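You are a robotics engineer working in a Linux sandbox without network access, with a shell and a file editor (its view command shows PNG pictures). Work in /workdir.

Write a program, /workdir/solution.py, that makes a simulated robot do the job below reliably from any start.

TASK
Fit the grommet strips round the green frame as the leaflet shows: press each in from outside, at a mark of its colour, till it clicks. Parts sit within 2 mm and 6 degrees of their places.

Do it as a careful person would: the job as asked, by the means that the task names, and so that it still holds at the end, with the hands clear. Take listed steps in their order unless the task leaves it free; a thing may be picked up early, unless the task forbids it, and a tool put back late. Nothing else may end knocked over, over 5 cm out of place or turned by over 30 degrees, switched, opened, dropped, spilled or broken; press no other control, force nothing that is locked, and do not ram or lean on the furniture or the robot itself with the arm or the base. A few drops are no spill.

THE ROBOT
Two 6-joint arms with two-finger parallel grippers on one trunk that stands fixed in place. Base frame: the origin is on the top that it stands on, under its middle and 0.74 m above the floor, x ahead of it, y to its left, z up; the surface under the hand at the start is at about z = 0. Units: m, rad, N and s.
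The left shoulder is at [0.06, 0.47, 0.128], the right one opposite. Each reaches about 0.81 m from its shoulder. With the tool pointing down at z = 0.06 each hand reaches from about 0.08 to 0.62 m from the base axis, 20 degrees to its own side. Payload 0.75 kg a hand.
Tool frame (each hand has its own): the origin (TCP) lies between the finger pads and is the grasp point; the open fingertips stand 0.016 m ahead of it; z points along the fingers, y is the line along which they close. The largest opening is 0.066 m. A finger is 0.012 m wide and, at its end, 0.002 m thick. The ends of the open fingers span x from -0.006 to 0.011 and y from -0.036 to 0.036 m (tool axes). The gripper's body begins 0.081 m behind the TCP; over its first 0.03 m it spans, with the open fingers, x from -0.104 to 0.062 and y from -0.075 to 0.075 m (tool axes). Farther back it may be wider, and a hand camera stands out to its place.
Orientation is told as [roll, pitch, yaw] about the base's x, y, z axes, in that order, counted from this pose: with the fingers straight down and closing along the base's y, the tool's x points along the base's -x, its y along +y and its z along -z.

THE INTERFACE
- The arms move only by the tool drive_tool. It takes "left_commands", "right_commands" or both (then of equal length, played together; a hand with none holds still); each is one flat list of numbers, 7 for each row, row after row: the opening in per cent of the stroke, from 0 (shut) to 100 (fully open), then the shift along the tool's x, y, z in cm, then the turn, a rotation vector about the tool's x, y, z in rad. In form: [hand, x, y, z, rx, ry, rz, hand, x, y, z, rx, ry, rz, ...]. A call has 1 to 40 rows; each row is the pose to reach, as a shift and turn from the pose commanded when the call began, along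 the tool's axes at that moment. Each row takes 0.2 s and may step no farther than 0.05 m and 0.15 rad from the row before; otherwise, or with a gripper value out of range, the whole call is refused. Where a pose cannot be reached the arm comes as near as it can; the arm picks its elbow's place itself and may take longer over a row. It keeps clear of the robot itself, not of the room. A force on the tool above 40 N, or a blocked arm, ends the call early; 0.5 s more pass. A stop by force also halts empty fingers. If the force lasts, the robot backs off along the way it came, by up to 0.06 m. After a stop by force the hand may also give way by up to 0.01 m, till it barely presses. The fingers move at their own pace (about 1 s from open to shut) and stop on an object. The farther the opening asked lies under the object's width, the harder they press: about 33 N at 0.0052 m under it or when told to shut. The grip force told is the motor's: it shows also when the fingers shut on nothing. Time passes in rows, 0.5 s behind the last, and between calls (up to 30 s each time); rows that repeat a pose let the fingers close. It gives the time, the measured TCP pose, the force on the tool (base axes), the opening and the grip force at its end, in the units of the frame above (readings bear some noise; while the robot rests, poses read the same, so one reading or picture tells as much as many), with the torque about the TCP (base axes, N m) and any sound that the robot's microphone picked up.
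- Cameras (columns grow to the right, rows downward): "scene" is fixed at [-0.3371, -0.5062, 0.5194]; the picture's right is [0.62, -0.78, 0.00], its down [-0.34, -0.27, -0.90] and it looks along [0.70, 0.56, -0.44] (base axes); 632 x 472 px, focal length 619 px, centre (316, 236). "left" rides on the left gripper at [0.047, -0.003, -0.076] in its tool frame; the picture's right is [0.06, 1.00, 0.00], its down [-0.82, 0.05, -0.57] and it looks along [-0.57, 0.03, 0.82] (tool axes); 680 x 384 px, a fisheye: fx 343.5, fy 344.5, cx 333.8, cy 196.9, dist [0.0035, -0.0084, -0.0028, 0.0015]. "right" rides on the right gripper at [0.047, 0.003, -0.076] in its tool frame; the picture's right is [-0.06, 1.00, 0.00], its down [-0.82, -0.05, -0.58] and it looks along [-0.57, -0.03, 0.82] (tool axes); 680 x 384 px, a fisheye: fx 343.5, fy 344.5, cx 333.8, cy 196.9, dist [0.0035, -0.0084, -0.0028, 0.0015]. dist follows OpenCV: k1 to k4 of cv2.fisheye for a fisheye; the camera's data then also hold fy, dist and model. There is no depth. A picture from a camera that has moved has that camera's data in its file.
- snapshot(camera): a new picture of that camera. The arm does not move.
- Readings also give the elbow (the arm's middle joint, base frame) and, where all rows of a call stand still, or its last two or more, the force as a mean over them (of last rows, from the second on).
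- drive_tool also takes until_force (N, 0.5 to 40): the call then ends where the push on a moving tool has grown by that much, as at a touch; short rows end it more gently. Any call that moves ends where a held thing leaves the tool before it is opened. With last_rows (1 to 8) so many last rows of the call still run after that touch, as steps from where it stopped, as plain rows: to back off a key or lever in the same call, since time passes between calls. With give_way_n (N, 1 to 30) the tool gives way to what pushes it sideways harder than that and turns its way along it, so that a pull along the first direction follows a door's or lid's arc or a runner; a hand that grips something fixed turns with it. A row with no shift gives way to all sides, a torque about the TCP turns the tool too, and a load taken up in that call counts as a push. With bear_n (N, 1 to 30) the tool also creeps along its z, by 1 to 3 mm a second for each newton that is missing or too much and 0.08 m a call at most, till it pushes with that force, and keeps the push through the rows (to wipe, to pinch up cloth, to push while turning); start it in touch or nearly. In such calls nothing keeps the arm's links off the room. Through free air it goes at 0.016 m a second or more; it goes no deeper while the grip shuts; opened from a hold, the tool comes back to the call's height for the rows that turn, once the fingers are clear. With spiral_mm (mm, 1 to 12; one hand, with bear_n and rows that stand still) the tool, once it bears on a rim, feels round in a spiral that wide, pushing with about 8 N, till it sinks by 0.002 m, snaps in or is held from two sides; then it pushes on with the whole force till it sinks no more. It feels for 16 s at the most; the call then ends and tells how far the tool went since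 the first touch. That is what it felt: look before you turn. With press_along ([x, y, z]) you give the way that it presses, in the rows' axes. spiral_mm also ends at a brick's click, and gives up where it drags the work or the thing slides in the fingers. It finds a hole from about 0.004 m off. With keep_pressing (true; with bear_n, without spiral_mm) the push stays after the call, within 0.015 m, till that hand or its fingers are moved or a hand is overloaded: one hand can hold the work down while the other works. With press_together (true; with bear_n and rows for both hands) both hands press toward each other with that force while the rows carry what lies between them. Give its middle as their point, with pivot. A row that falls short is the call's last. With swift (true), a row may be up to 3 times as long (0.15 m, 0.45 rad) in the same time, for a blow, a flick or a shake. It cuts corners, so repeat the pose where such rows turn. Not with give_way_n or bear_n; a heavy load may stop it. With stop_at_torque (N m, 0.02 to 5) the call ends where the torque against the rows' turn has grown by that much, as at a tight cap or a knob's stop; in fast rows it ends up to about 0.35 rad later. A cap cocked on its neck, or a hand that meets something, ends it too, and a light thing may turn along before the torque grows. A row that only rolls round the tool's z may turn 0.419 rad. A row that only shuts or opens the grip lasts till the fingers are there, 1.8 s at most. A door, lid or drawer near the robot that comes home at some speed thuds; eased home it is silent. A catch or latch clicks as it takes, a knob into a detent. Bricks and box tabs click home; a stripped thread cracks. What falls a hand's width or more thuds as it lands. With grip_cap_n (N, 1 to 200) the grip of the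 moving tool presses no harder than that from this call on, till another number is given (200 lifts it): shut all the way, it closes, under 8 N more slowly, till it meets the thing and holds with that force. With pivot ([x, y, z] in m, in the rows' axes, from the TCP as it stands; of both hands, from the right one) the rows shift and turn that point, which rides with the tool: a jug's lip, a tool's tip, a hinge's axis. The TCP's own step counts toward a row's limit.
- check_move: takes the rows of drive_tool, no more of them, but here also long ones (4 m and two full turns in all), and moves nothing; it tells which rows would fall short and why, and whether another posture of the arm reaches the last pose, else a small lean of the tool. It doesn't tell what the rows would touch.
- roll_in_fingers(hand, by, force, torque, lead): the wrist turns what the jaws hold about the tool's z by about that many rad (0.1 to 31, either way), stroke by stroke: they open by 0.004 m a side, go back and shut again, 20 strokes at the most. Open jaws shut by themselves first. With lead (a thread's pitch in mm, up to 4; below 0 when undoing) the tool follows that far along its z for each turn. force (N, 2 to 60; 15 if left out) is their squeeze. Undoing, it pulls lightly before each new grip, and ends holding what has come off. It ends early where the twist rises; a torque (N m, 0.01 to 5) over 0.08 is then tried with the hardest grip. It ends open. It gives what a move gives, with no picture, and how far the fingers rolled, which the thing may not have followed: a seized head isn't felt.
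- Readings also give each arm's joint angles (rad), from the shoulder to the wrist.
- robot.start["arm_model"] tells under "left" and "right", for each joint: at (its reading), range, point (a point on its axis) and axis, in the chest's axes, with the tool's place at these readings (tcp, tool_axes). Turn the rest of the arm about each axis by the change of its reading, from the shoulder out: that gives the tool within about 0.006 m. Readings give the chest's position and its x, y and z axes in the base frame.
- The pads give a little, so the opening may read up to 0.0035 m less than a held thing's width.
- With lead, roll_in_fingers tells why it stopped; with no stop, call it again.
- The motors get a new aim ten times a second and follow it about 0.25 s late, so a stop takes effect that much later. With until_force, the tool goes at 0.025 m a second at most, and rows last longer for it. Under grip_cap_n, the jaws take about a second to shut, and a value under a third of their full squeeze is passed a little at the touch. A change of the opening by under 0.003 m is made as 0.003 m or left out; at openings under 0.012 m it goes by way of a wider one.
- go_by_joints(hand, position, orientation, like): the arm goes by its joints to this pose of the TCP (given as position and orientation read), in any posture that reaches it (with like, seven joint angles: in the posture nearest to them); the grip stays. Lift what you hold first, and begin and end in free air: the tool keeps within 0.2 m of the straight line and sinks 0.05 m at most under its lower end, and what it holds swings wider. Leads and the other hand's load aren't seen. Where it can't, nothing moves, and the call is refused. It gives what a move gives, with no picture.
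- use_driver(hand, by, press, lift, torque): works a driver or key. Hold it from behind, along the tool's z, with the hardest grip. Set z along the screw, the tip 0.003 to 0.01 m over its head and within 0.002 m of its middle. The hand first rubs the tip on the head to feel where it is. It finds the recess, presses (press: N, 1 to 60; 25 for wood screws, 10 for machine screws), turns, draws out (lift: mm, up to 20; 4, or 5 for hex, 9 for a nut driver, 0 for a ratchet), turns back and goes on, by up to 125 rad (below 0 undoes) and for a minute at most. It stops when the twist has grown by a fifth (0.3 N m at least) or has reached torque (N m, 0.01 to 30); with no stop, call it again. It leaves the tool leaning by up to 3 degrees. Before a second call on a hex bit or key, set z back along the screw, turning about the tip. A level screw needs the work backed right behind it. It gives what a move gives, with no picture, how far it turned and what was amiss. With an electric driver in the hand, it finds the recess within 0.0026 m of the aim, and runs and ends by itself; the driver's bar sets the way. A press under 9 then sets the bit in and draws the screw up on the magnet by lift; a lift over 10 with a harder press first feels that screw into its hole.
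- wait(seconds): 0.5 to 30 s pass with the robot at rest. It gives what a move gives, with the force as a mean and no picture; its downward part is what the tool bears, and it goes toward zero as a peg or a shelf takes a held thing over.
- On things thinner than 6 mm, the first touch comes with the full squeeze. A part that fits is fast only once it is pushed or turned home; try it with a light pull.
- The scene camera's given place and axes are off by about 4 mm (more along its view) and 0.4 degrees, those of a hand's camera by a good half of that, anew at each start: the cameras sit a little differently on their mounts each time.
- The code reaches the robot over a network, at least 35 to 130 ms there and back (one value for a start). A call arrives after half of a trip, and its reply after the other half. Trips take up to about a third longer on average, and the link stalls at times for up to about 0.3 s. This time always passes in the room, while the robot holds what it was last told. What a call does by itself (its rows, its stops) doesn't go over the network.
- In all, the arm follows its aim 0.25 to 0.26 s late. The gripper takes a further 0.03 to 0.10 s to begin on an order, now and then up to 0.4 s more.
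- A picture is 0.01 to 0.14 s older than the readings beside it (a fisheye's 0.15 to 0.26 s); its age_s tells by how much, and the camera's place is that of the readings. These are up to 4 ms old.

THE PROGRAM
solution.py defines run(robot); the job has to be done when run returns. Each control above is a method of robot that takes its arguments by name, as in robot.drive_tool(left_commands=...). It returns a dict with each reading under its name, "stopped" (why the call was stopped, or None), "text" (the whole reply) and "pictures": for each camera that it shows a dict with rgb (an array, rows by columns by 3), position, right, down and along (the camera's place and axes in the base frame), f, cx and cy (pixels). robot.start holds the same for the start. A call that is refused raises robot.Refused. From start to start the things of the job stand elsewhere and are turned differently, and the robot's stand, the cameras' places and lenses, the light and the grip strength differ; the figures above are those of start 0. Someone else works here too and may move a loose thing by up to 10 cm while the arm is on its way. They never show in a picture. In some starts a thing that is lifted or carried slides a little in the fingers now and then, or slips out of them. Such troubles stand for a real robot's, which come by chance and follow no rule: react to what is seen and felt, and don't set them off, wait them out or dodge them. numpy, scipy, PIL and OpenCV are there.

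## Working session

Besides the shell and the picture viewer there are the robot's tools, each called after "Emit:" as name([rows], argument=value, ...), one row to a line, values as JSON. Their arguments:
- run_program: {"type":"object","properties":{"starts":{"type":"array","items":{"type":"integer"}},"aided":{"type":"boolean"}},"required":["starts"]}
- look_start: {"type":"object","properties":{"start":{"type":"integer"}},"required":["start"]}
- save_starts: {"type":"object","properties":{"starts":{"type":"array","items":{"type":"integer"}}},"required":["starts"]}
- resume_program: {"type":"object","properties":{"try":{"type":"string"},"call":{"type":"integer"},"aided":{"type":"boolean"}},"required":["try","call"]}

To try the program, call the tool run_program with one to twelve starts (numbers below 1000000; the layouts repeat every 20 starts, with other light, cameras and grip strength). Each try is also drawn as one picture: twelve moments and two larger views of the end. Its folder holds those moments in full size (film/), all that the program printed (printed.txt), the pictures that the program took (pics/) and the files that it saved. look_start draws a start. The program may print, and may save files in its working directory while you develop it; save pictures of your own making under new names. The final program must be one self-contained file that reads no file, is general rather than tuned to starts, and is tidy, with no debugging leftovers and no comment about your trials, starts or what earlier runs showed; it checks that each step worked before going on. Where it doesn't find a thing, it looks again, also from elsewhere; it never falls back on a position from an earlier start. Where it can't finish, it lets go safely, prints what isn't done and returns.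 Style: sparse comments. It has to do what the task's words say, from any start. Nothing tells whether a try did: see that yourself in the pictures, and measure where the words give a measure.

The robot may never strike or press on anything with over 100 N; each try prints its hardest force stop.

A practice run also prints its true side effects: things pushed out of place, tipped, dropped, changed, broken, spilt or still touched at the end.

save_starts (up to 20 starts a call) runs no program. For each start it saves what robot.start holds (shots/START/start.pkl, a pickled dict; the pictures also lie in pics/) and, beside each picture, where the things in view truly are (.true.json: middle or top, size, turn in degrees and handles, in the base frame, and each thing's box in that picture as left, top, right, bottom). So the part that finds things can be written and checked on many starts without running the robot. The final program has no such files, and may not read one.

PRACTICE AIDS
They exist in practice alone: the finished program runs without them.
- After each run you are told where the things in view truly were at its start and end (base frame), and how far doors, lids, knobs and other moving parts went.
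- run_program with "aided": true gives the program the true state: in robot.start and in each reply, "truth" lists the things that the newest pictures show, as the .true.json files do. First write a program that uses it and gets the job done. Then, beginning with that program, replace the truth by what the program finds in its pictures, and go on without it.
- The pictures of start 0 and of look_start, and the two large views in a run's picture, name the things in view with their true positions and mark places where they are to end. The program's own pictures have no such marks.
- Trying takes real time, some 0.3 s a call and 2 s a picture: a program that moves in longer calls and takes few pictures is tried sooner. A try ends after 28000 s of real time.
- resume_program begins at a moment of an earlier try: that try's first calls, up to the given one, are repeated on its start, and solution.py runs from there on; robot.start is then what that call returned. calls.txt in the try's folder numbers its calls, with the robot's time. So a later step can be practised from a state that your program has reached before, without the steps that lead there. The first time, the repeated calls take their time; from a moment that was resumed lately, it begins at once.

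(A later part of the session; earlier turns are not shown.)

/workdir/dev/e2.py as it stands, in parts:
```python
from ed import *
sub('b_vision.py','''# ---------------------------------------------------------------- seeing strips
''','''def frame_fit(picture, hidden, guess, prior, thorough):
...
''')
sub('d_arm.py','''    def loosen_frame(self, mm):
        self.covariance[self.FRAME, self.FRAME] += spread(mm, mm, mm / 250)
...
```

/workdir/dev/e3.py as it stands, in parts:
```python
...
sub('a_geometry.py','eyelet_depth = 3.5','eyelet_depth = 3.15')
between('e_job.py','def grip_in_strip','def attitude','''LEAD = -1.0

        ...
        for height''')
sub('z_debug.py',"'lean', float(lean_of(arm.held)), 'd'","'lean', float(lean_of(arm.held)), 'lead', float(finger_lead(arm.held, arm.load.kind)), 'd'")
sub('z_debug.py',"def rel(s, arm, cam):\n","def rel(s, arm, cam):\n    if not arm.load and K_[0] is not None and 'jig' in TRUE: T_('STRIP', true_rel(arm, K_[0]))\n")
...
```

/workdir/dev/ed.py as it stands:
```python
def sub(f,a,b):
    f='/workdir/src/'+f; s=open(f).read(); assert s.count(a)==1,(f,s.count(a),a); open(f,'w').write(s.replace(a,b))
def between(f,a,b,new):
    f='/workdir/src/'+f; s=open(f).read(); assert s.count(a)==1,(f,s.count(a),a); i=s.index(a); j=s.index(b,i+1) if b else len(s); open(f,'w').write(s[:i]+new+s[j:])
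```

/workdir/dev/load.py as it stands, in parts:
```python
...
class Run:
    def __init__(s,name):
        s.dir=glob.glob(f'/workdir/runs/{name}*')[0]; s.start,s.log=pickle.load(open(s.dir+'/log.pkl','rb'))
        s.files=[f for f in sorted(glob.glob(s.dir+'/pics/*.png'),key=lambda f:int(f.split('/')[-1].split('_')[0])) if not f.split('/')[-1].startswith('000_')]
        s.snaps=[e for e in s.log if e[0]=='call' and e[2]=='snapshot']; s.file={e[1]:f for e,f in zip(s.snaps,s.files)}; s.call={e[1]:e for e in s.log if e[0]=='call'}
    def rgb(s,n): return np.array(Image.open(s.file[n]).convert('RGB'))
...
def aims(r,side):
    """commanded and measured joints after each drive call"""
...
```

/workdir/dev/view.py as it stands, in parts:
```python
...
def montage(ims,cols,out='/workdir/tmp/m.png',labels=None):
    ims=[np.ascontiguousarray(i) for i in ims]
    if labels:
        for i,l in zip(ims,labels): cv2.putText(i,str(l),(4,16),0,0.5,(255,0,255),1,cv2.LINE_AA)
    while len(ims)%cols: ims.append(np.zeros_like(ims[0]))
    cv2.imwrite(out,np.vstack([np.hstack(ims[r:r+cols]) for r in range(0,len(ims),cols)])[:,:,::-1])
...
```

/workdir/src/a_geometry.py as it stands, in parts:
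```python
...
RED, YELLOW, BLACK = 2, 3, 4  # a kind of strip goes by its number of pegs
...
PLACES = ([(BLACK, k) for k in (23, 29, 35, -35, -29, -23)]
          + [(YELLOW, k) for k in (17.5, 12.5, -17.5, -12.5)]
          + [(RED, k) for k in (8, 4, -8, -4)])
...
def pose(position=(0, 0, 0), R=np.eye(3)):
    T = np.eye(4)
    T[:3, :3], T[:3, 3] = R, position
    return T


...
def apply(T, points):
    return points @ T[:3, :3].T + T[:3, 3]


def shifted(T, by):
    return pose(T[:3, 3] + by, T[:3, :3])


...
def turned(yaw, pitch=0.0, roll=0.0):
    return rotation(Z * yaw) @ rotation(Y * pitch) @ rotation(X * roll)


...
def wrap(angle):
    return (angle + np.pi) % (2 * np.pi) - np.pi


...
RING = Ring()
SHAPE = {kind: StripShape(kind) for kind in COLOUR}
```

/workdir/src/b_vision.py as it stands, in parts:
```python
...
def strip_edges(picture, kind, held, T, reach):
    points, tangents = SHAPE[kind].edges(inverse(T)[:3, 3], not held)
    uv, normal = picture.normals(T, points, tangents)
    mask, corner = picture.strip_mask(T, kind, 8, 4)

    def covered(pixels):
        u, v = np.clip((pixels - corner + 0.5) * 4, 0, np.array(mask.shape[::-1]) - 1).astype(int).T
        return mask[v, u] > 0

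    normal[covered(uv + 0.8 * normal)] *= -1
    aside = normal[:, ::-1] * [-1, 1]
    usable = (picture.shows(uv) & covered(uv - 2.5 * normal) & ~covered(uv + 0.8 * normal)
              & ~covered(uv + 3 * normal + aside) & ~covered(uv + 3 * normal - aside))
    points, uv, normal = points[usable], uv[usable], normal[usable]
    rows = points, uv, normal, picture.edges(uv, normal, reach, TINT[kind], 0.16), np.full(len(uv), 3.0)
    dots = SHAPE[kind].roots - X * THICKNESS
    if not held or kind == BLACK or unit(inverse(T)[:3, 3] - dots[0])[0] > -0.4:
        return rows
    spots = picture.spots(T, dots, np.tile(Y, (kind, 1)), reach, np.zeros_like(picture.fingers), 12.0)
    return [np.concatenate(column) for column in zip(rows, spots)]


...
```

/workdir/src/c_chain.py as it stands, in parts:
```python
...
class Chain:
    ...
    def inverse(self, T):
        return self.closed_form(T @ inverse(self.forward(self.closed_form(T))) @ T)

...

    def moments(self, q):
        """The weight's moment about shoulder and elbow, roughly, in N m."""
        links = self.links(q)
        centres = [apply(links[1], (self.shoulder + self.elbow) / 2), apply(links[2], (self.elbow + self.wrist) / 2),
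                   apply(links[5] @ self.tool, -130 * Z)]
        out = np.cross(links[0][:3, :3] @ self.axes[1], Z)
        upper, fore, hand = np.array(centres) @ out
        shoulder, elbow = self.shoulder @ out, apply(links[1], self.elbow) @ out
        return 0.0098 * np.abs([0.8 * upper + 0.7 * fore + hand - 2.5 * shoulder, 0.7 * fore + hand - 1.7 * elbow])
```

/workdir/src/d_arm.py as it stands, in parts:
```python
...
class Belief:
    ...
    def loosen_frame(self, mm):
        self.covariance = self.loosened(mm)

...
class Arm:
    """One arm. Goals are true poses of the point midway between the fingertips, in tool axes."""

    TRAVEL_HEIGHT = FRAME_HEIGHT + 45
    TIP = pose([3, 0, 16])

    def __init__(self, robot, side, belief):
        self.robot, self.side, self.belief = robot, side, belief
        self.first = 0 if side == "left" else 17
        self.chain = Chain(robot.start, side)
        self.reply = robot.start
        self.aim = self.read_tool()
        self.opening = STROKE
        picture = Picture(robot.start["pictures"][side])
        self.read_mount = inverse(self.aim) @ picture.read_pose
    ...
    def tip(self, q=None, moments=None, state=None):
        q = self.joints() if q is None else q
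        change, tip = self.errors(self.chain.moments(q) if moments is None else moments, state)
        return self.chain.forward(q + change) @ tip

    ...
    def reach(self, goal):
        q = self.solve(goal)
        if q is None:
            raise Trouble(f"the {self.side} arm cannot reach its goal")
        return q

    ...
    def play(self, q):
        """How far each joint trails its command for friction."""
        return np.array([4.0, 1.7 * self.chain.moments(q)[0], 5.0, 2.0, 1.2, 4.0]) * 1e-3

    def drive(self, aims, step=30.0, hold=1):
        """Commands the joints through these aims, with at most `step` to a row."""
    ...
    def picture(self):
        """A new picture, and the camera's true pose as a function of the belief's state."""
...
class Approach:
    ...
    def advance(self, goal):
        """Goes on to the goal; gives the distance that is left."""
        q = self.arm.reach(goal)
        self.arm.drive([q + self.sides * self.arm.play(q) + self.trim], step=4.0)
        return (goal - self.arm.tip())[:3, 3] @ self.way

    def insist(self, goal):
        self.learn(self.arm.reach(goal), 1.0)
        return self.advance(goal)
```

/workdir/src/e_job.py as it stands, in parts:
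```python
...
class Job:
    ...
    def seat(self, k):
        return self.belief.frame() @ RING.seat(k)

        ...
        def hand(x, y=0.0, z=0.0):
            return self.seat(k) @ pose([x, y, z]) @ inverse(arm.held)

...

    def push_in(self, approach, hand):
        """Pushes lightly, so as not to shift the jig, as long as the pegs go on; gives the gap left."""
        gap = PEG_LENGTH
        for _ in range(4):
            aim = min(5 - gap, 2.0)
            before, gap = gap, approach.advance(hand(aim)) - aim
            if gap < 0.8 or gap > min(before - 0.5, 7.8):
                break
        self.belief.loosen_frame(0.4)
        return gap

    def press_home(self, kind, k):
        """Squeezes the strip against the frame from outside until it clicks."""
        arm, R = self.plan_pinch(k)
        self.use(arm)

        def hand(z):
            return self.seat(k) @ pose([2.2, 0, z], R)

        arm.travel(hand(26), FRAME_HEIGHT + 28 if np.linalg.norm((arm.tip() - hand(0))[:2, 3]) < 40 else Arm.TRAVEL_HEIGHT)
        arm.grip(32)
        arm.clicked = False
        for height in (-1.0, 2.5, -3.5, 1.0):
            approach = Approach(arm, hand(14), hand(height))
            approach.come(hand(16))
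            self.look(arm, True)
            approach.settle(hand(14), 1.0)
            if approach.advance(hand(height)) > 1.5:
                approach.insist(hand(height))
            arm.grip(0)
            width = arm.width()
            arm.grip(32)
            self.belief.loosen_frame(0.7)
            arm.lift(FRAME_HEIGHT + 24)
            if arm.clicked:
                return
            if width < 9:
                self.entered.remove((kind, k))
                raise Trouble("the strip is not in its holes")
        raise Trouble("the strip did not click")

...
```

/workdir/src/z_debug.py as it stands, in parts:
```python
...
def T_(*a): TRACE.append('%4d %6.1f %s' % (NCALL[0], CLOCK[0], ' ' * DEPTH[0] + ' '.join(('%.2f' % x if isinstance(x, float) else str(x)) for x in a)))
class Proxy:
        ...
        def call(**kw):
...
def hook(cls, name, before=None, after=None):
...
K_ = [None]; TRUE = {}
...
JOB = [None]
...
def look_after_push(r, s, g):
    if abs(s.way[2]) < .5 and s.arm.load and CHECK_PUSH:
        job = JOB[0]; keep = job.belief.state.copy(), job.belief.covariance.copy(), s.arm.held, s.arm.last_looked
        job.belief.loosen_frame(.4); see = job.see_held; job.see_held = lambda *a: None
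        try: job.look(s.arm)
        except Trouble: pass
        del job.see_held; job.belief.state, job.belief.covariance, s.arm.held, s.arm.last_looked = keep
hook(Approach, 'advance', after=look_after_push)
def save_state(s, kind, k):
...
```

```bash
cd /workdir/dev; cat > e4.py <<'EOF'
from ed import *
sub('c_chain.py','''    def moments(self, q):''','''    def levers(self, q, point):
        """How far the point moves for a turn of each joint."""
        links = self.links(q)
        return np.array([np.cross(T[:3, :3] @ axis, point - apply(T, centre))
                         for T, axis, centre in zip(links, self.axes, self.points)])

    def moments(self, q):''')
sub('d_arm.py','''    TIP = pose([3, 0, 16])
''','''    TIP = pose([3, 0, 16])
    STIFFNESS = np.array([75, 280, 220, 75, 100, 20]) * 1e3  # of the joints, in N mm for each rad
''')
sub('d_arm.py','''    def insist(self, goal):''','''    def press(self, goal, force, rise=0.0):
        """Leans on toward the goal with this force along the way, and works up or down by `rise`."""
        arm, raised = self.arm, shifted(goal, Z * rise)
        q = arm.reach(raised)
        sides = np.sign(q - arm.reach(shifted(goal, -self.way * 0.7))) if rise else self.sides
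        bent = arm.chain.levers(q, goal[:3, 3]) @ self.way * force / arm.STIFFNESS
        arm.drive([q + sides * arm.play(q) + self.trim + bent], step=4.0, hold=2)
        return (goal - arm.tip())[:3, 3] @ self.way

    def insist(self, goal):''')
between('e_job.py','    def push_in','    def press_home','''    def push_in(self, approach, hand):
        """Pushes lightly, so as not to shift the jig, and gives the gap that is left."""
        gap = approach.advance(hand(-6)) + 6
        for rise in (0, 0.7, -0.7):
            if 7.2 < gap < 9.6:
                gap = approach.press(hand(-7), 5, rise) + 7
        if gap < 7.2:
            gap = approach.press(hand(-0.5), 2) + 0.5
            for rise in (0, -0.5, 0.5):
                if gap > 2.6:
                    gap = approach.press(hand(-1), 5, rise) + 1
        approach.press(hand(-gap), 0)
        self.belief.loosen_frame(0.4)
        return gap

''')
sub('b_vision.py','if not held or kind == BLACK or unit','if not held or unit')
sub('b_vision.py','''reach, np.zeros_like(picture.fingers), 12.0)''','''reach, np.zeros_like(picture.fingers),
                          3.0 if kind == BLACK else 12.0)''')
sub('z_debug.py',"hook(Approach, 'advance', after=look_after_push)","""hook(Approach, 'press', after=lambda r, s, g, f, rise=0: T_('press', f, rise, 'x', float((inverse(JOB[0].seat(K_[0])) @ s.arm.tip() @ s.arm.held)[0, 3]), (s.arm.tip() - g)[:3, 3] @ np.c_[np.cross(Z, s.way), Z], 'F', np.array(s.arm.reply[s.arm.side + '_force'])))
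hook(Approach, 'advance', after=look_after_push)
hook(Approach, 'press', after=lambda r, s, g, *a: look_after_push(r, s, g))""")
EOF
python3 e4.py; ./mk.sh "PLACES = [PLACES[i] for i in (5,0,6,10,1,8,13)]; LEADS += [0.5,-1,-1,-1,-2,-2,-2]; TRIES=2"
cat > tr.sh <<'EOF'
#!/bin/bash
# tr.sh RUN [grep -v pattern]: condensed trace
sed -n '/=====/,$p' /workdir/runs/$1*/trace.txt | grep -Ev "${2:-frame . True| come | ways|plan_grip|held|PICK|PRESS_HOME|pinch|grip . [1-9]}" | sed 's/  */ /g; s/\[ /[/g' | cut -c1-${W:-125}
EOF
chmod +x tr.sh
```

```text
(no output)
```

Emit:
run_program(starts=[0], aided=true)

```text
start 0: the program ran to its end; ended at 878 s after 450 calls; force stops 0; side effects: none; picture: runs/032_start0/film.png
truly, at the start (base frame, m): frame jig middle [0.34, 0.309, 0.049], turned -90.0 degrees; short grommet strip middle [0.278, -0.312, 0.013], turned -87.0 degrees; short grommet strip middle [0.275, -0.25, 0.013], turned -87.0 degrees; medium grommet strip middle [0.336, -0.309, 0.013], turned -87.0 degrees; medium grommet strip middle [0.333, -0.247, 0.013], turned -87.0 degrees; long grommet strip middle [0.393, -0.295, 0.013], turned -87.0 degrees; long grommet strip middle [0.388, -0.213, 0.013], turned -87.0 degrees; long grommet strip middle [0.384, -0.131, 0.013], turned -87.0 degrees; long grommet strip middle [0.438, -0.292, 0.013], turned -87.0 degrees; long grommet strip middle [0.433, -0.21, 0.013], turned -87.0 degrees; long grommet strip middle [0.428, -0.129, 0.013], turned -87.0 degrees; medium grommet strip middle [0.329, -0.185, 0.013], turned -87.0 degrees; medium grommet strip middle [0.326, -0.123, 0.013], turned -87.0 degrees; short grommet strip middle [0.271, -0.188, 0.013], turned -87.0 degrees;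 short grommet strip middle [0.268, -0.127, 0.013], turned -87.0 degrees; grommet strip board middle [0.34, -0.216, 0.006], turned -87.0 degrees
truly, at the end (base frame, m): frame jig middle [0.34, 0.309, 0.049], turned -90.0 degrees; short grommet strip middle [0.278, -0.313, 0.013], turned -87.0 degrees; short grommet strip middle [0.274, -0.251, 0.013], turned -87.0 degrees; medium grommet strip middle [0.234, 0.112, 0.085], turned -95.0 degrees; medium grommet strip middle [0.333, -0.248, 0.013], turned -87.0 degrees; long grommet strip middle [0.392, -0.295, 0.013], turned -87.0 degrees; long grommet strip middle [0.388, -0.214, 0.013], turned -87.0 degrees; long grommet strip middle [0.441, 0.06, 0.085], turned 76.0 degrees; long grommet strip middle [0.415, 0.01, 0.085], turned 48.0 degrees; long grommet strip middle [0.433, -0.211, 0.013], turned -87.0 degrees; long grommet strip middle [0.238, 0.06, 0.085], turned -76.0 degrees; medium grommet strip middle [0.329, -0.186, 0.013], turned -87.0 degrees; medium grommet strip middle [0.445, 0.111, 0.085], turned 94.0 degrees; short grommet strip middle [0.303, 0.212, 0.085], turned -160.0 degrees; grommet strip board middle [0.34, -0.216, 0.006], turned -87.0 degrees; red towel middle [0.288, -0.698, 0.023], its own corners [[0.374, -0.681, 0.003], [0.332, -0.752, 0.003], [0.347, -0.774, 0.013], [0.166, -0.596, 0.011]], 23% lying open
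red strip at hole 8: the strip did not click
red strip at hole 8: the strip did not click
Not done: the red strip at hole 8.
calls 450 sim 877.9 real 450 cpu 20 done 6 troubles 2
```

```bash
cd /workdir/dev; ./tr.sh 032 | head -150
```

```text
 24 56.1 ===== black -23 frame [347.46 95.43 -0.4 ]
 27 64.6 spot [-4.98 1.21 2.76 -0.04 -0.17 0.81] 0.50
 29 67.8 spot [-0.31 -0.23 -0.16 0.31 -0.06 0.39] 0.72
 30 69.7 advance [0.63 0.18 -0.16] F [1.8 0.7 2.9]
 31 71.7 grip r 0.00 -> 34.80
 33 73.1 INSERT right -23
 39 84.6 REL tips [-13.48 0.59 0.35] [-0.09 -0.59 -0.11] TRUE [-13. 0.1 0. ] yaw 0 tilt 90
 40 86.0 advance [-2.05 -0.1 -0.38] F [-6.2 -17.2 -0.8]
 41 86.0 REL tips [-8.04 0.29 -0.5 ] [-0.42 0.44 -0.21] TRUE [-7.9 -0.1 0. ] yaw 0 tilt 89
 42 88.1 press 5 0 x -7.94 [-0.03 -0.46] F [-3.9 6.6 6.7]
 43 88.1 REL tips [-8.01 0.32 -0.55] [-0.34 0.59 -0.06] TRUE [-7.9 -0.1 0. ] yaw 0 tilt 89
 44 89.4 press 5 0.70 x -7.96 [-0.13 -0.47] F [-4.6 2.3 4.2]
 45 89.4 REL tips [-8.04 0.27 -0.51] [-0.33 0.6 -0.06] TRUE [-7.9 -0.1 0. ] yaw 0 tilt 89
 46 90.8 press 5 -0.70 x -7.83 [-0.03 -0.46] F [-5.5 0.7 5.5]
 47 90.8 REL tips [-8.15 0.23 -0.27] [-0.31 0.64 -0.05] TRUE [-7.9 -0.1 0. ] yaw 0 tilt 89
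 48 93.1 press 0 0 x -7.74 [-0.12 -0.36] F [-1.1 1. 3.8]
 49 93.1 REL tips [-8.04 0.24 -0.27] [-0.21 0.6 -0.16] TRUE [-7.9 -0.1 0. ] yaw 0 tilt 89
 49 93.1 PUSH gap 7.86 lead 0.33 lean -0.16
 52 99.0 REL tips [-13.81 0.06 -0.08] [0.39 -0.34 -0.14] TRUE [-13.2 -0.9 0. ] yaw 0 tilt 90
 53 100.4 advance [-0.17 -0.32 -0.15] F [-3.5 -15.4 -2.7]
 54 100.4 REL tips [-6.08 -0.07 -0.02] [-0.2 0.12 -0.05] TRUE [-5.9 -0.6 0. ] yaw 0 tilt 90
 55 102.3 press 2 0 x -1.90 [-0.24 -0.22] F [-7.7 -18. -1.6]
 56 102.3 REL tips [-1.62 0.29 -0.38] [-0.11 0.29 0.35] TRUE [-1.8 -0.6 0. ] yaw 0 tilt 89
 57 104.1 press 0 0 x -1.92 [-0.32 -0.22] F [-0.9 -2.9 2.3]
 58 104.1 REL tips [-1.83 0.27 -0.21] [-0.11 0.35 0.21] TRUE [-1.8 -0.6 0. ] yaw 0 tilt 89
 58 104.1 PUSH gap 1.92 lead 0.39 lean -0.15
 64 117.0 STRIP TRUE [-1.8 -0.6 0. ] yaw 0 tilt 90
 66 121.4 advance [0.6 -1.09 0.28] F [5.2 18. 1.9]
 67 123.4 !! heard: snap
 67 123.4 grip r 0.00 -> 12.40
 69 127.0 DONE -23
 69 127.0 ===== black 23 frame [347.6 95.68 -0.46]
 72 135.1 spot [-4.25 0.67 2.46 0.37 0.24 0.8 ] 0.71
 74 138.1 spot [-0. -0.05 0.2 0.1 -0.06 0.11] 0.52
 75 139.9 advance [-0.21 -0.03 0.05] F [1.7 -0.2 2.6]
 76 141.7 grip r 0.00 -> 34.80
 78 143.1 PUT_DOWN
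 78 143.1 relay [185. -35. 0.] -60.00
 82 154.2 advance [0.4 0.49 3.14] F [1. -0.7 8.7]
 88 174.7 spot [2.49 2.01 2.35 -0.06 0.12 -0.38] 0.98
 91 184.0 advance [0.07 -1.44 1.21] F [-0.6 2.6 1.4]
 92 185.0 advance [-0.53 -1.03 0.11] F [0.8 -1.6 2.2]
 93 187.0 grip l 0.00 -> 34.80
 95 188.4 INSERT left 23
 102 204.3 REL tips [-13.14 -0.49 -0.86] [-0.12 -0.07 0.05] TRUE [-12. 0.1 -2. ] yaw -0 tilt 89
 103 205.7 advance [-0.93 -0.44 1.17] F [10.7 -11.6 0.3]
 104 205.7 REL tips [-7.54 -0.13 1. ] [0.34 0.47 0. ] TRUE [-6.9 0.4 0. ] yaw -0 tilt 89
 105 207.4 press 2 0 x -1.48 [-0.39 1.3 ] F [12.4 -12.7 -0.3]
 106 207.4 REL tips [-2.25 -0.31 1.13] [0.25 0.48 0.04] TRUE [-1.8 0.6 0. ] yaw -0 tilt 89
 107 208.9 press 0 0 x -1.53 [-0.2 1.7] F [0.6 2.3 -8.2]
 108 208.9 REL tips [-2.27 -0.23 1.53] [0.24 0.47 0.04] TRUE [-1.8 0.6 0. ] yaw -0 tilt 89
 108 208.9 PUSH gap 1.50 lead -0.89 lean 0.24
 115 229.0 STRIP TRUE [-1.8 0.6 0. ] yaw -0 tilt 91
 117 233.1 advance [-0.43 -0.14 3.02] F [10.6 -9.9 1.8]
 118 234.2 advance [-0.29 -0.67 2.55] F [10.5 -9.4 2.5]
 119 236.2 !! heard: snap
 119 236.2 grip l 0.00 -> 12.40
 121 239.2 DONE 23
 121 239.2 ===== yellow 17.50 frame [347.65 95.53 -0.47]
 125 252.1 spot [-3.87 0.53 2.84 -0.09 -0.14 0.1 ] 0.42
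 127 254.9 spot [0.08 -0.15 -0.4 0.15 -0.27 -0.05] 0.41
 128 256.7 advance [0.46 0.34 -0.35] F [2. 0.6 3.8]
 129 258.7 grip r 0.00 -> 25.40
 131 260.1 PUT_DOWN
 131 260.1 relay [185. -50. 0.] -60.00
 135 270.2 advance [1.3 -0.4 3.2] F [1.3 0.6 8.8]
 141 290.5 spot [4.13 2.51 1.37 -0.02 0.22 0.11] 0.50
 143 296.1 advance [-0.73 -0.22 -0.13] F [0.8 -1.1 2.7]
 144 297.9 grip l 0.00 -> 25.40
 146 299.3 INSERT left 17.50
 152 314.3 REL tips [-13.79 0.22 -0.77] [0.37 -0.34 -0.07] TRUE [-12.8 1.7 -2. ] yaw -1 tilt 89
 153 315.7 advance [-2.83 -0.98 1.15] F [13.8 -11.1 -0.5]
 154 315.7 REL tips [-9.09 -0.42 0.84] [0.43 0.58 0.3 ] TRUE [-7.9 0.2 0. ] yaw 0 tilt 88
 155 317.6 press 5 0 x -2.27 [0.06 1.31] F [7.9 -3.1 -0.7]
 156 317.6 REL tips [-2.48 0.53 1.17] [-0.44 0.06 0.02] TRUE [-1.7 1.8 0. ] yaw -1 tilt 88
 157 319.2 press 2 0 x -1.81 [-0.48 1.36] F [15.1 -10.3 0.6]
 158 319.2 REL tips [-2.29 -0.2 1.02] [0.1 0.69 0.18] TRUE [-1.8 0.8 0. ] yaw 0 tilt 88
 159 320.7 press 0 0 x -1.90 [-0.27 1.76] F [-3.9 5.3 -8.5]
 160 320.7 REL tips [-2.36 -0.01 1.53] [0.09 0.68 0.18] TRUE [-1.8 0.8 0. ] yaw 0 tilt 88
 160 320.7 PUSH gap 1.87 lead -0.13 lean 0.09
 166 334.8 STRIP TRUE [-1.8 0.8 0. ] yaw -1 tilt 91
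 170 348.7 advance [-0.22 -0.16 -0.11] F [1.4 -1.8 2.8]
 171 350.7 !! heard: snap
 171 350.7 grip l 0.00 -> 12.40
 173 353.9 DONE 17.50
 173 353.9 ===== red 8 frame [347.76 96.29 -0.34]
 177 364.9 spot [-2.8 -0.06 2.38 0.04 0.34 -0.11] 0.62
 180 371.7 advance [0.5 -0.14 0.7 ] F [2.3 1. 3.3]
 181 373.7 grip r 0.00 -> 16.00
 183 375.1 PUT_DOWN
 183 375.1 relay [185. -50. 0.] -0.00
 187 383.6 advance [1.28 0.59 2.98] F [1.2 3.3 9.6]
 193 400.6 spot [2.61 -0.01 2.16 -0.17 0.25 0.18] 0.52
 195 406.1 advance [0.1 -0.29 -0.04] F [0.2 -0.6 3.7]
 196 407.9 grip l 0.00 -> 16.00
 198 409.3 INSERT left 8
 205 425.6 REL tips [-12.51 0.15 1.17] [0.09 -2.15 0.05] TRUE [-10.1 1.4 -1. ] yaw -0 tilt 90
 207 428.1 REL tips [-12.01 0.18 -2.34] [0.15 1.89 0.07] TRUE [-10.8 0.8 -2. ] yaw -0 tilt 88
 209 430.9 REL tips [-13.25 0.2 -0.08] [0.09 0.55 0.08] TRUE [-12.2 0.8 0. ] yaw -0 tilt 90
 210 432.3 advance [-0.63 -0.4 -0.08] F [9.7 -5.8 -0.1]
 211 432.3 REL tips [-6.21 -0.15 -0.42] [0.14 0.21 0.27] TRUE [-5.1 0.6 0. ] yaw -0 tilt 90
 212 434.0 press 2 0 x -2.37 [-0.75 0.05] F [5.6 -0.9 -3.7]
 213 434.0 REL tips [-2.18 -0.44 0.19] [0.2 0.05 0.39] TRUE [-0.9 0.4 0. ] yaw -0 tilt 90
 214 435.8 press 0 0 x -2.38 [-0.63 0.23] F [2.8 -0.8 -2.9]
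 215 435.8 REL tips [-2.15 -0.4 0.31] [0.19 0.19 0.39] TRUE [-0.9 0.4 0. ] yaw -0 tilt 90
 215 435.8 PUSH gap 2.37 lead -0.01 lean -0.16
 221 449.3 STRIP TRUE [-0.9 0.4 0. ] yaw -0 tilt 91
 223 454.3 advance [-0.16 0.66 -0.34] F [0.3 -1.2 3.5]
 224 456.1 grip l 0.00 -> 12.60
 228 461.9 STRIP TRUE [-0.9 0.4 0. ] yaw -0 tilt 91
 229 463.4 advance [1.25 -0.38 2.21] F [0.5 -0.8 2.7]
 230 464.4 advance [0.43 0.34 -0.2 ] F [0.2 -1.2 3.4]
 231 466.5 grip l 0.00 -> 12.60
 235 472.1 STRIP TRUE [-0.9 0.4 0. ] yaw -0 tilt 91
 237 477.2 advance [0.68 -0.04 -0.13] F [-0.5 -0.2 3.7]
 238 479.2 grip l 0.00 -> 12.60
 242 485.3 STRIP TRUE [-0.9 0.4 0. ] yaw -0 tilt 90
 243 487.1 advance [0.42 -0.89 0.46] F [1.2 -0.5 2.7]
 244 489.0 grip l 0.00 -> 12.60
 246 492.3 TROUBLE press_home the strip did not click
 246 492.3 RECOVER
 251 499.8 STRIP TRUE [-0.9 0.4 0. ] yaw -0 tilt 91
 252 501.5 advance [0.7 0.37 0.76] F [0.8 -0.2 2.5]
 253 503.5 grip l 0.00 -> 12.60
 257 509.3 STRIP TRUE [-0.9 0.4 0. ] yaw -0 tilt 91
 259 514.1 advance [0.38 0.14 0.14] F [1.6 -1.3 2.9]
 260 516.1 grip l 0.00 -> 12.60
 264 521.7 STRIP TRUE [-0.9 0.4 0. ] yaw -0 tilt 91
 267 530.0 advance [-0.01 0.72 -2.25] F [2.4 -2.5 2.2]
 268 532.0 grip l 0.00 -> 12.60
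 272 537.8 STRIP TRUE [-0.9 0.4 0. ] yaw -0 tilt 91
 274 542.8 advance [0.34 0.29 -0.11] F [0.1 -0.4 3.3]
 275 544.8 grip l 0.00 -> 12.60
 277 547.8 TROUBLE press_home the strip did not click
 277 547.8 RECOVER
 278 549.0 FAILED 8
 278 549.0 ===== black 29 frame [346.51 95.94 -0.01]
 282 558.6 spot [-3.35 -0.46 1.53 0.29 -0.25 0.08] 0.60
 285 565.7 advance [0.65 0.48 0.91] F [1.8 0.7 3.3]
 286 567.5 grip r 0.00 -> 34.80
 288 568.9 PUT_DOWN
 288 568.9 relay [170. -5. 0.] -60.00
 292 581.1 advance [2.09 0.33 3.27] F [1.2 5.6 11.1]
 298 600.7 spot [3.4 2.46 2.17 -0.39 0.06 -0.17] 0.99
 300 605.7 advance [-0.94 0.03 -0.82] F [2.3 -3.3 4.6]
 301 607.5 grip l 0.00 -> 33.80
 303 608.9 INSERT left 29
 310 627.2 REL tips [-14.39 -0.88 -0.48] [-0.21 0.35 -0.18] TRUE [-13.8 -0.1 -1. ] yaw -0 tilt 89
 312 630.2 REL tips [-13.17 -0.11 0.69] [-0.11 0.45 -0.13] TRUE [-13. 0.5 0. ] yaw -0 tilt 89
 313 631.6 advance [0.31 -0.19 0.53] F [5.4 -6.1 -1.9]
```

```bash
cd /workdir/dev; ./tr.sh 032 | tail -n +151 | grep -v "REL\|spot"; grep "held" ../runs/032_start0/trace.txt | awk '$1>=130 && $1<=210' | sed 's/  */ /g' | cut -c1-130; grep -n "heard" ../runs/032_start0/trace.txt | head -20
```

```text
 315 633.1 press 2 0 x -1.18 [0. 0.83] F [13.7 -14.6 -0.5]
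 317 634.5 press 0 0 x -0.94 [0.52 1.13] F [-2.4 4.6 -10.3]
 318 634.5 PUSH gap 1.20 lead -2.28 lean 0.30
 326 657.3 STRIP TRUE [-1.7 1.3 0. ] yaw -0 tilt 91
 328 660.6 advance [-1.07 0.07 0.19] F [12.8 16. 1.6]
 329 662.6 !! heard: snap
 329 662.6 grip r 0.00 -> 12.40
 331 665.6 DONE 29
 331 665.6 ===== yellow -17.50 frame [347.38 95.11 -0.54]
 337 677.6 advance [-0.07 0.26 0.42] F [2.2 -0.8 3.2]
 338 679.6 grip r 0.00 -> 25.40
 340 681.0 PUT_DOWN
 340 681.0 relay [185. -50. 0.] -0.00
 344 691.5 advance [1.3 0.07 2.65] F [-0.4 -3.2 5.8]
 352 714.2 advance [0.4 -0.57 0.81] F [-0.2 -1.9 3.3]
 353 716.0 grip l 0.00 -> 25.40
 355 717.4 INSERT left -17.50
 368 735.9 advance [0.04 -0.09 0.27] F [-4.4 6.6 -0.8]
 370 737.6 press 2 0 x -2.46 [-0.26 -0.21] F [-6.5 7.2 -1.6]
 372 739.1 press 0 0 x -2.46 [-0.3 -0.2] F [-3.1 6.4 0.2]
 373 739.1 PUSH gap 2.47 lead -1.03 lean -0.15
 379 752.1 STRIP TRUE [-1.8 -0.8 0. ] yaw -0 tilt 91
 381 756.2 advance [-0.3 -0.62 -0.29] F [0.5 -0.3 4. ]
 382 758.2 !! heard: snap
 382 758.2 grip l 0.00 -> 12.40
 384 761.4 DONE -17.50
 384 761.4 ===== red -4 frame [346.51 94.78 -0.45]
 391 777.5 advance [-0.51 0.33 -0.18] F [1.2 0.1 3.6]
 392 779.3 grip r 0.00 -> 16.00
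 394 780.7 PUT_DOWN
 394 780.7 relay [185. -50. 0.] -0.00
 398 789.9 advance [1.12 0.35 2.81] F [1.4 1.8 10.6]
 406 812.4 advance [0.43 0.15 0.45] F [0. -2.1 3.9]
 407 814.4 grip l 0.00 -> 16.00
 409 815.8 INSERT left -4
 418 831.0 advance [-3.51 -0.33 1.05] F [-8.3 10.8 4.4]
 420 832.5 press 5 0 x -9.07 [-0.11 1.15] F [-4.9 9.8 6.4]
 422 833.8 press 5 0.70 x -3.81 [-0.44 1.59] F [-3.5 6.3 -2.7]
 424 835.4 press 2 0 x -2.79 [-0.44 1.29] F [-9.2 12.6 4.8]
 426 836.7 press 5 0 x -2.63 [-0.22 1.27] F [-7.5 11.6 3.1]
 428 838.1 press 5 -0.50 x -2.59 [-0.12 1.27] F [-7.7 12.5 2.7]
 430 839.4 press 5 0.50 x -2.60 [-0.14 1.27] F [-7.2 12. 2.4]
 432 841.1 press 0 0 x -2.61 [-0.11 1.26] F [-5.4 6. 4.7]
 433 841.1 PUSH gap 2.63 lead 0.21 lean -0.12
 439 854.0 STRIP TRUE [-0.9 -0.6 0. ] yaw 1 tilt 91
 440 856.0 advance [-0.03 0.2 0.7 ] F [1.9 0.2 3.1]
 441 858.0 grip l 0.00 -> 12.60
 445 863.5 STRIP TRUE [-0.9 -0.6 0. ] yaw -0 tilt 91
 446 865.3 advance [-0.31 -0.89 0.32] F [0.4 -0.5 2.6]
 447 871.7 !! heard: snap
 447 871.7 grip l 0.00 -> 11.00
 449 874.7 DONE -4
 131 260.1 held [-5.71 0.09 -3.8 ] lean -0.15 lead -0.05 d [-0.24 -0.08 0.43 -0.14 -0.18 0. ] 228.00 0.85
 133 266.1 held [-5.79 0.04 -3.71] lean -0.15 lead -0.12 d [ 0.07 0.06 -0.08 0.14 -0.19 0.16] 264.00 0.99
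 146 299.3 held [-8.67 0.03 -4.29] lean 0.07 lead -0.30 d [-0.01 -0.01 0.85 0.13 -0.99 0.21] 291.00 1.00
 148 308.2 held [-8.51 0.01 -4.78] lean 0.08 lead 0.30 d [-0.24 0.06 0.62 -0.48 -0.94 -0.04] 246.00 0.81
 152 314.3 held [-8.77 -0.01 -4.14] lean 0.09 lead -0.13 d [ 0.22 0.02 -0.56 0.31 -0.49 0.15] 255.00 0.85
 183 375.1 held [-6.24 0.07 -2.39] lean -0.14 lead -0.31 d [-0.33 0. 0.01 -0.31 -0.8 0.53] 168.00 0.93
 185 379.5 held [-6.33 0.02 -2.26] lean -0.15 lead -0.45 d [ 0.1 0.04 -0.14 -0.04 0.12 -0.06] 168.00 0.95
 198 409.3 held [-5.9 -0.07 -2.88] lean -0.14 lead 0.13 d [-0.08 0.04 -0.82 0.15 -0.62 -0.21] 156.00 0.88
 201 419.3 held [-5.38 -0.02 -3.77] lean -0.15 lead 0.74 d [-0.49 -0.05 0.84 -0.13 0.57 -0.05] 171.00 0.97
 205 425.6 held [-5.22 0.03 -3.99] lean -0.11 lead 1.36 d [-0.33 -0.06 0.43 0.01 -2.29 -0.16] 177.00 0.98
 207 428.1 held [-5.84 -0.02 -3.02] lean -0.15 lead 0.16 d [ 0.73 0.07 -1.19 0.11 2.1 0.29] 177.00 1.00
 209 430.9 held [-5.9 -0.03 -2.92] lean -0.16 lead -0.01 d [ 0.09 0.01 -0.16 -0.18 0.56 -0.1 ] 177.00 1.00
76:  67  123.4      !! heard: snap
132: 119  236.2      !! heard: snap
189: 171  350.7      !! heard: snap
361: 329  662.6      !! heard: snap
426: 382  758.2      !! heard: snap
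498: 447  871.7      !! heard: snap
```

```bash
cd /workdir/dev; cat > t45.py <<'EOF'
from load import *
r=Run('032'); F=pose([340,309,85],turned(0))@pose([0,-210.5,0])
last={}
for n,e in sorted(r.call.items()):
    tr=e[4].get('truth')
    if not tr: continue
    th=tr['things'] if isinstance(tr,dict) and 'things' in tr else tr if isinstance(tr,list) else [t for v in tr.values() for t in (v['things'] if isinstance(v,dict) else v)]
    for t in th:
        if 'grommet strip'==t['name'][-13:] and abs(t['centre'][2]-.085)<.003:
            p=np.array(t['centre'])*1000
            kind,k=min(PLACES,key=lambda pl:np.linalg.norm((F@RING.seat(pl[1]))[:3,3]-p)); l=apply(inverse(F@RING.seat(k)),p)
            c=(SHAPE[kind].corners[:,0].max()+SHAPE[kind].corners[:,0].min())/2
            key=tuple(p)
            if last.get(k)!=key and l[0]>-3: print(n,k,p,'gap %.1f'%(c-l[0]),t['size'],t['yaw'],t['tilt'])
            last[k]=key
EOF
python3 t45.py; cat > t40.py <<'EOF'
from load import *
r=Run(sys.argv[1]); ims=[]
for n in map(int,sys.argv[2:]):
    ims.append(cv2.resize((255*(r.rgb(n)/255)**.7).astype(np.uint8)[110:260,260:420],None,fx=2.5,fy=2.5,interpolation=cv2.INTER_CUBIC))
montage(ims,3,labels=sys.argv[2:])
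EOF
python3 t40.py 032 64 166 221 242 439 445
```

```text
53 -23 [233.  59.  85.] gap 6.2 [0.036, 0.01, 0.014] -76.0 90
55 -23 [237.  60.  85.] gap 2.0 [0.036, 0.01, 0.014] -76.0 89
67 -23 [239.  60.  85.] gap 0.1 [0.036, 0.01, 0.014] -76.0 89
105 23 [443.  60.  85.] gap 2.0 [0.036, 0.01, 0.014] 76.0 89
119 23 [441.  60.  85.] gap 0.1 [0.036, 0.01, 0.014] 75.0 89
155 17.5 [447. 111.  85.] gap 1.7 [0.027, 0.01, 0.014] 94.0 88
157 17.5 [447. 112.  85.] gap 1.8 [0.027, 0.01, 0.014] 95.0 88
171 17.5 [446. 112.  85.] gap 0.8 [0.027, 0.01, 0.014] 95.0 90
172 17.5 [445. 112.  85.] gap -0.2 [0.027, 0.01, 0.014] 95.0 90
210 8 [413. 196.  85.] gap 5.0 [0.017, 0.01, 0.014] 137.0 90
212 8 [410. 193.  85.] gap 0.8 [0.017, 0.01, 0.014] 137.0 90
313 29 [420.   7.  85.] gap 6.2 [0.036, 0.01, 0.014] 48.0 90
315 29 [416.   9.  85.] gap 1.9 [0.036, 0.01, 0.014] 48.0 89
317 -23 [238.  60.  85.] gap 1.1 [0.036, 0.01, 0.014] -76.0 90
317 17.5 [445. 111.  85.] gap -0.3 [0.027, 0.01, 0.014] 95.0 90
329 29 [415.  10.  85.] gap 0.5 [0.036, 0.01, 0.014] 49.0 89
368 -17.5 [230. 112.  85.] gap 4.8 [0.027, 0.01, 0.014] -95.0 90
370 -17.5 [233. 112.  85.] gap 1.8 [0.027, 0.01, 0.014] -95.0 90
382 -17.5 [234. 112.  85.] gap 0.8 [0.027, 0.01, 0.014] -95.0 90
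422 -4 [302. 214.  85.] gap 1.7 [0.017, 0.01, 0.014] -160.0 88
424 -4 [302. 213.  85.] gap 0.7 [0.017, 0.01, 0.014] -160.0 88
447 -4 [303. 212.  85.] gap -0.5 [0.017, 0.01, 0.014] -160.0 87
```

View /workdir/tmp/m.png

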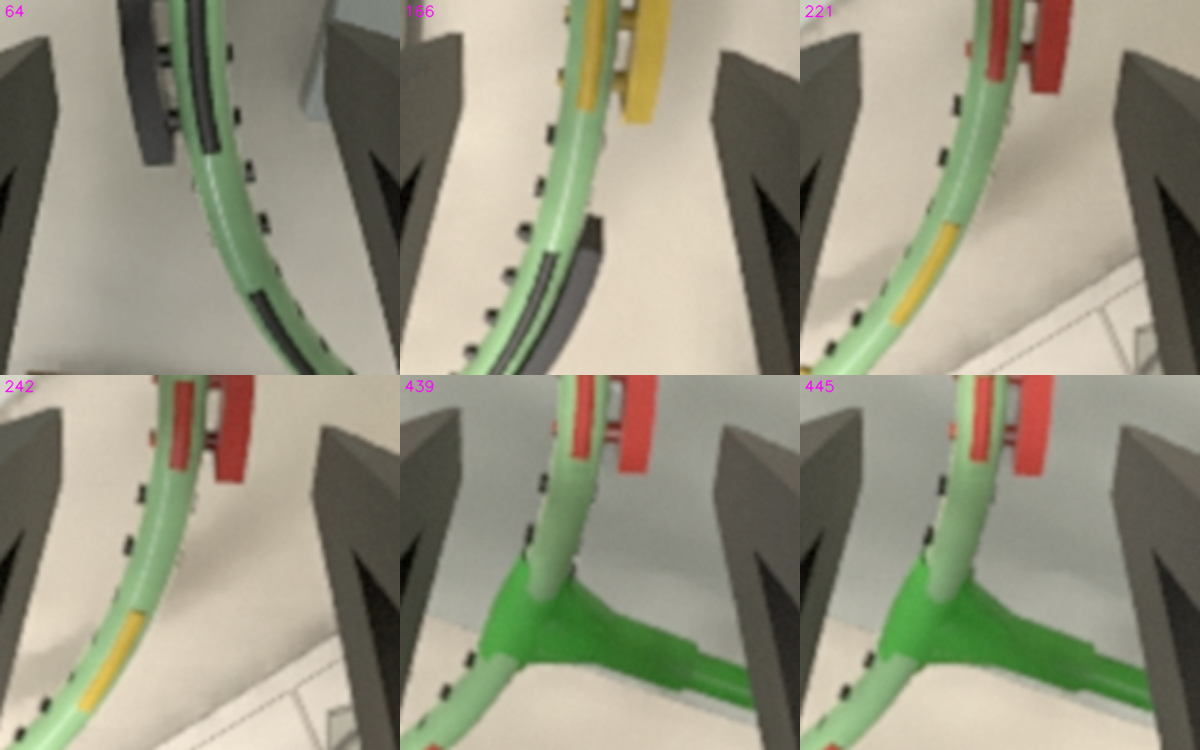

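```bash
cd /workdir/dev; cat > t46.py <<'EOF'
from load import *
r=Run(sys.argv[1]); ch,A=aims(r,sys.argv[2]); s=sys.argv[2]; np.set_printoptions(precision=1)
n0=int(sys.argv[3]); 
for n in range(n0,int(sys.argv[4])):
    if n in A: print(n,'cmd',wrap(A[n][0]-A[n0][1])*1000,'meas',wrap(A[n][1]-A[n0][1])*1000,A[n][2],r.call[n][4][s+'_torque'],len(r.call[n][3][s+'_commands'])//7)
EOF
python3 t46.py 032 right 38 58;python3 t46.py 032 left 151 160; python3 t46.py 032 left 416 433
```

```text
38 cmd [-8.4 -1.5 -9.  19.4 -1.2 -4.9] meas [0. 0. 0. 0. 0. 0.] [ -4.4 -14.9  -2.8] [0.06, -0.07, -0.05] 11
40 cmd [-24.6  17.3 -42.5  31.2  13.6 -25.9] meas [-14.4  23.6 -41.2  14.   27.5 -17.1] [ -6.2 -17.2  -0.8] [0.07, -0.11, -0.14] 3
42 cmd [-54.4  14.5 -40.8  18.4   7.  -24.1] meas [-15.9  25.4 -44.6  17.9  30.1 -23.2] [-3.9  6.6  6.7] [-0.22, 0.03, -0.05] 7
44 cmd [-54.4  14.3 -42.7  18.4   9.1 -24.4] meas [-16.   25.2 -44.2  17.8  30.2 -21.2] [-4.6  2.3  4.2] [-0.2, -0.01, 0.0] 3
46 cmd [-54.4  14.8 -38.9  18.4   2.5 -23.8] meas [-16.1  23.6 -41.3  17.8  26.6 -21.2] [-5.5  0.7  5.5] [-0.23, 0.0, 0.02] 3
48 cmd [-21.6  12.9 -34.6  30.9  10.6 -22.4] meas [-16.   20.9 -36.5  16.8  22.2 -18.6] [-1.1  1.   3.8] [-0.18, -0.02, -0.1] 8
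50 cmd [-8.3 -5.5 -1.7 29.7 -2.  -7.1] meas [-1.3  0.5 -1.6 11.6  7.5  2.7] [ -4.2 -12.   -1.3] [-0.04, -0.05, -0.04] 12
51 cmd [-13.   -1.   -9.1  29.8  -1.8 -14.8] meas [ -5.   -6.1  12.3  10.8 -10.3  -3.7] [ -3.5 -14.6  -1.8] [0.09, -0.07, -0.09] 11
53 cmd [-26.   21.5 -50.3  33.8  20.1 -31.3] meas [-18.5  25.1 -44.9  15.2  27.1 -23.5] [ -3.5 -15.4  -2.7] [0.09, -0.08, -0.08] 3
55 cmd [-47.4  34.8 -75.6  29.5  27.6 -41.6] meas [-26.8  35.8 -64.4  20.1  34.5 -40.5] [ -7.7 -18.   -1.6] [0.08, -0.11, -0.08] 6
57 cmd [-32.6  31.4 -68.2  34.4  27.1 -38.9] meas [-26.7  34.3 -61.7  19.5  32.4 -37.1] [-0.9 -2.9  2.3] [-0.03, -0.01, 0.03] 5
151 cmd [  7.9 -20.2  10.2 -11.2  -3.9  11.2] meas [0. 0. 0. 0. 0. 0.] [12.  -9.4  1. ] [0.01, 0.07, -0.06] 10
153 cmd [ 21.7 -44.1  50.8 -21.6 -19.4  27.5] meas [  9.7 -30.4  49.2 -12.5 -29.8  19.2] [ 13.8 -11.1  -0.5] [0.02, 0.09, -0.04] 3
155 cmd [ 46.2 -40.6  49.2 -11.  -10.2  24.1] meas [ 21.6 -31.   48.9 -16.8 -11.1  26.3] [ 7.9 -3.1 -0.7] [-0.03, 0.09, 0.07] 6
157 cmd [ 39.7 -59.9  80.8 -18.  -28.5  35.3] meas [ 22.4 -47.5  78.9 -19.4 -39.5  31.6] [ 15.1 -10.3   0.6] [-0.01, 0.14, -0.02] 4
159 cmd [ 27.4 -56.2  72.3 -22.1 -28.4  33.9] meas [ 22.5 -46.8  76.3 -19.3 -37.7  31.5] [-3.9  5.3 -8.5] [-0.03, -0.23, 0.09] 4
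416 cmd [  5.1  14.1 -15.3  -5.2   6.9   6. ] meas [0. 0. 0. 0. 0. 0.] [-4.5  5.4 -1.2] [-0.09, -0.01, -0.1] 7
418 cmd [ 23.2  51.6 -60.6 -24.8  40.5  37.7] meas [ 13.9  33.9 -46.9 -19.8  51.8  32.7] [-8.3 10.8  4.4] [-0.17, -0.09, -0.05] 3
420 cmd [ 31.6  48.1 -64.4 -19.3  30.4  36.1] meas [ 14.5  33.5 -46.7 -20.9  49.4  31.9] [-4.9  9.8  6.4] [0.18, 0.2, 0.11] 4
422 cmd [ 31.6  47.  -65.7 -19.3  32.7  36.3] meas [ 20.5  34.  -47.2 -16.8  28.1  31.1] [-3.5  6.3 -2.7] [0.11, 0.06, 0.01] 3
424 cmd [ 34.4  66.4 -81.9 -23.8  39.6  45.7] meas [ 22.4  47.4 -63.8 -19.1  48.   36.9] [-9.2 12.6  4.8] [-0.22, -0.08, -0.08] 4
426 cmd [ 39.6  64.6 -84.5 -20.5  33.6  44.9] meas [ 22.7  49.9 -67.  -20.6  51.4  40. ] [-7.5 11.6  3.1] [-0.02, 0.05, -0.07] 3
428 cmd [ 39.6  65.3 -83.5 -20.5  29.5  44.8] meas [ 22.4  50.1 -67.3 -20.5  51.5  37.6] [-7.7 12.5  2.7] [-0.15, -0.1, -0.02] 3
430 cmd [ 39.6  63.8 -85.4 -20.6  35.2  45. ] meas [ 22.2  50.8 -68.3 -20.   53.   39.1] [-7.2 12.   2.4] [-0.15, -0.07, -0.08] 3
432 cmd [ 27.7  60.8 -71.9 -25.5  42.3  42.6] meas [ 23.7  50.2 -67.5 -23.   51.7  38.1] [-5.4  6.   4.7] [-0.13, -0.1, -0.03] 5
```

```bash
cd /workdir; grep -h '!!' runs/0[23]*/trace.txt | grep -v "heard: snap" | cut -c12-260 | sed 's/^ *//' | sort | uniq -c | sort -rn | head -8; cd dev; python3 - <<'EOF'
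from load import *
import glob
seen=set()
for d in sorted(glob.glob('/workdir/runs/0*')):
    try: L=pickle.load(open(d+'/log.pkl','rb'))
    except Exception: continue
    L=L[1] if isinstance(L,tuple) else L
    for e in L:
        for x in e:
            if isinstance(x,dict) and 'text' in x:
                for l in x['text'].split('\n'):
                    if ('reach' in l or 'short' in l.replace('short grommet','') or l.startswith('stopped')) and l[:30] not in seen: seen.add(l[:30]); print(d[-10:],[k for k in x if 'reach' in k or 'short' in k],x['stopped'],'|',l[:330])
EOF
grep -n "relay\|TRIES\|LEAD" /workdir/src/[a-y]*.py | cut -c1-120
```

```text
004_start0 ['left hand out of reach, approached as far as the arm can'] None | left hand out of reach, approached as far as the arm can: row 2 (row 2: joint 5 at its end (1 is at the shoulder); short by 0.008 m and 0.017 rad)
004_start0 ['right hand out of reach, approached as far as the arm can'] None | right hand out of reach, approached as far as the arm can: row 1 (row 1: the arm is stretched; short by 0.005 m and 0.035 rad)
016_start0 [] stopped in row 2 (right hand): the force on the tool passed its limit at 40 N (the readings are from after the stop); the commanded pose is now the measured one | stopped in row 2 (right hand): the force on the tool passed its limit at 40 N (the readings are from after the stop); the commanded pose is now the measured one
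017_start0 [] stopped in row 3 (right hand): the force on the tool passed its limit at 40 N (the readings are from after the stop); the commanded pose is now the measured one | stopped in row 3 (right hand): the force on the tool passed its limit at 40 N (the readings are from after the stop); the commanded pose is now the measured one
/workdir/src/e_job.py:22:LEAD = -1.0
/workdir/src/e_job.py:23:TRIES = 7
/workdir/src/e_job.py:30:    corner = np.array([SHAPE[kind].sag + LEAD - (HALF_HEIGHT - z) * np.tan(FRONT_SLOPE + lean),
/workdir/src/e_job.py:95:        self.relay = None
/workdir/src/e_job.py:255:    def plan_relay(self, arm, ways):
/workdir/src/e_job.py:277:                        self.relay = spot, yaw
/workdir/src/e_job.py:353:        down, upright = self.plan_relay(arm, ways)
/workdir/src/e_job.py:479:        for _ in range(TRIES):
```

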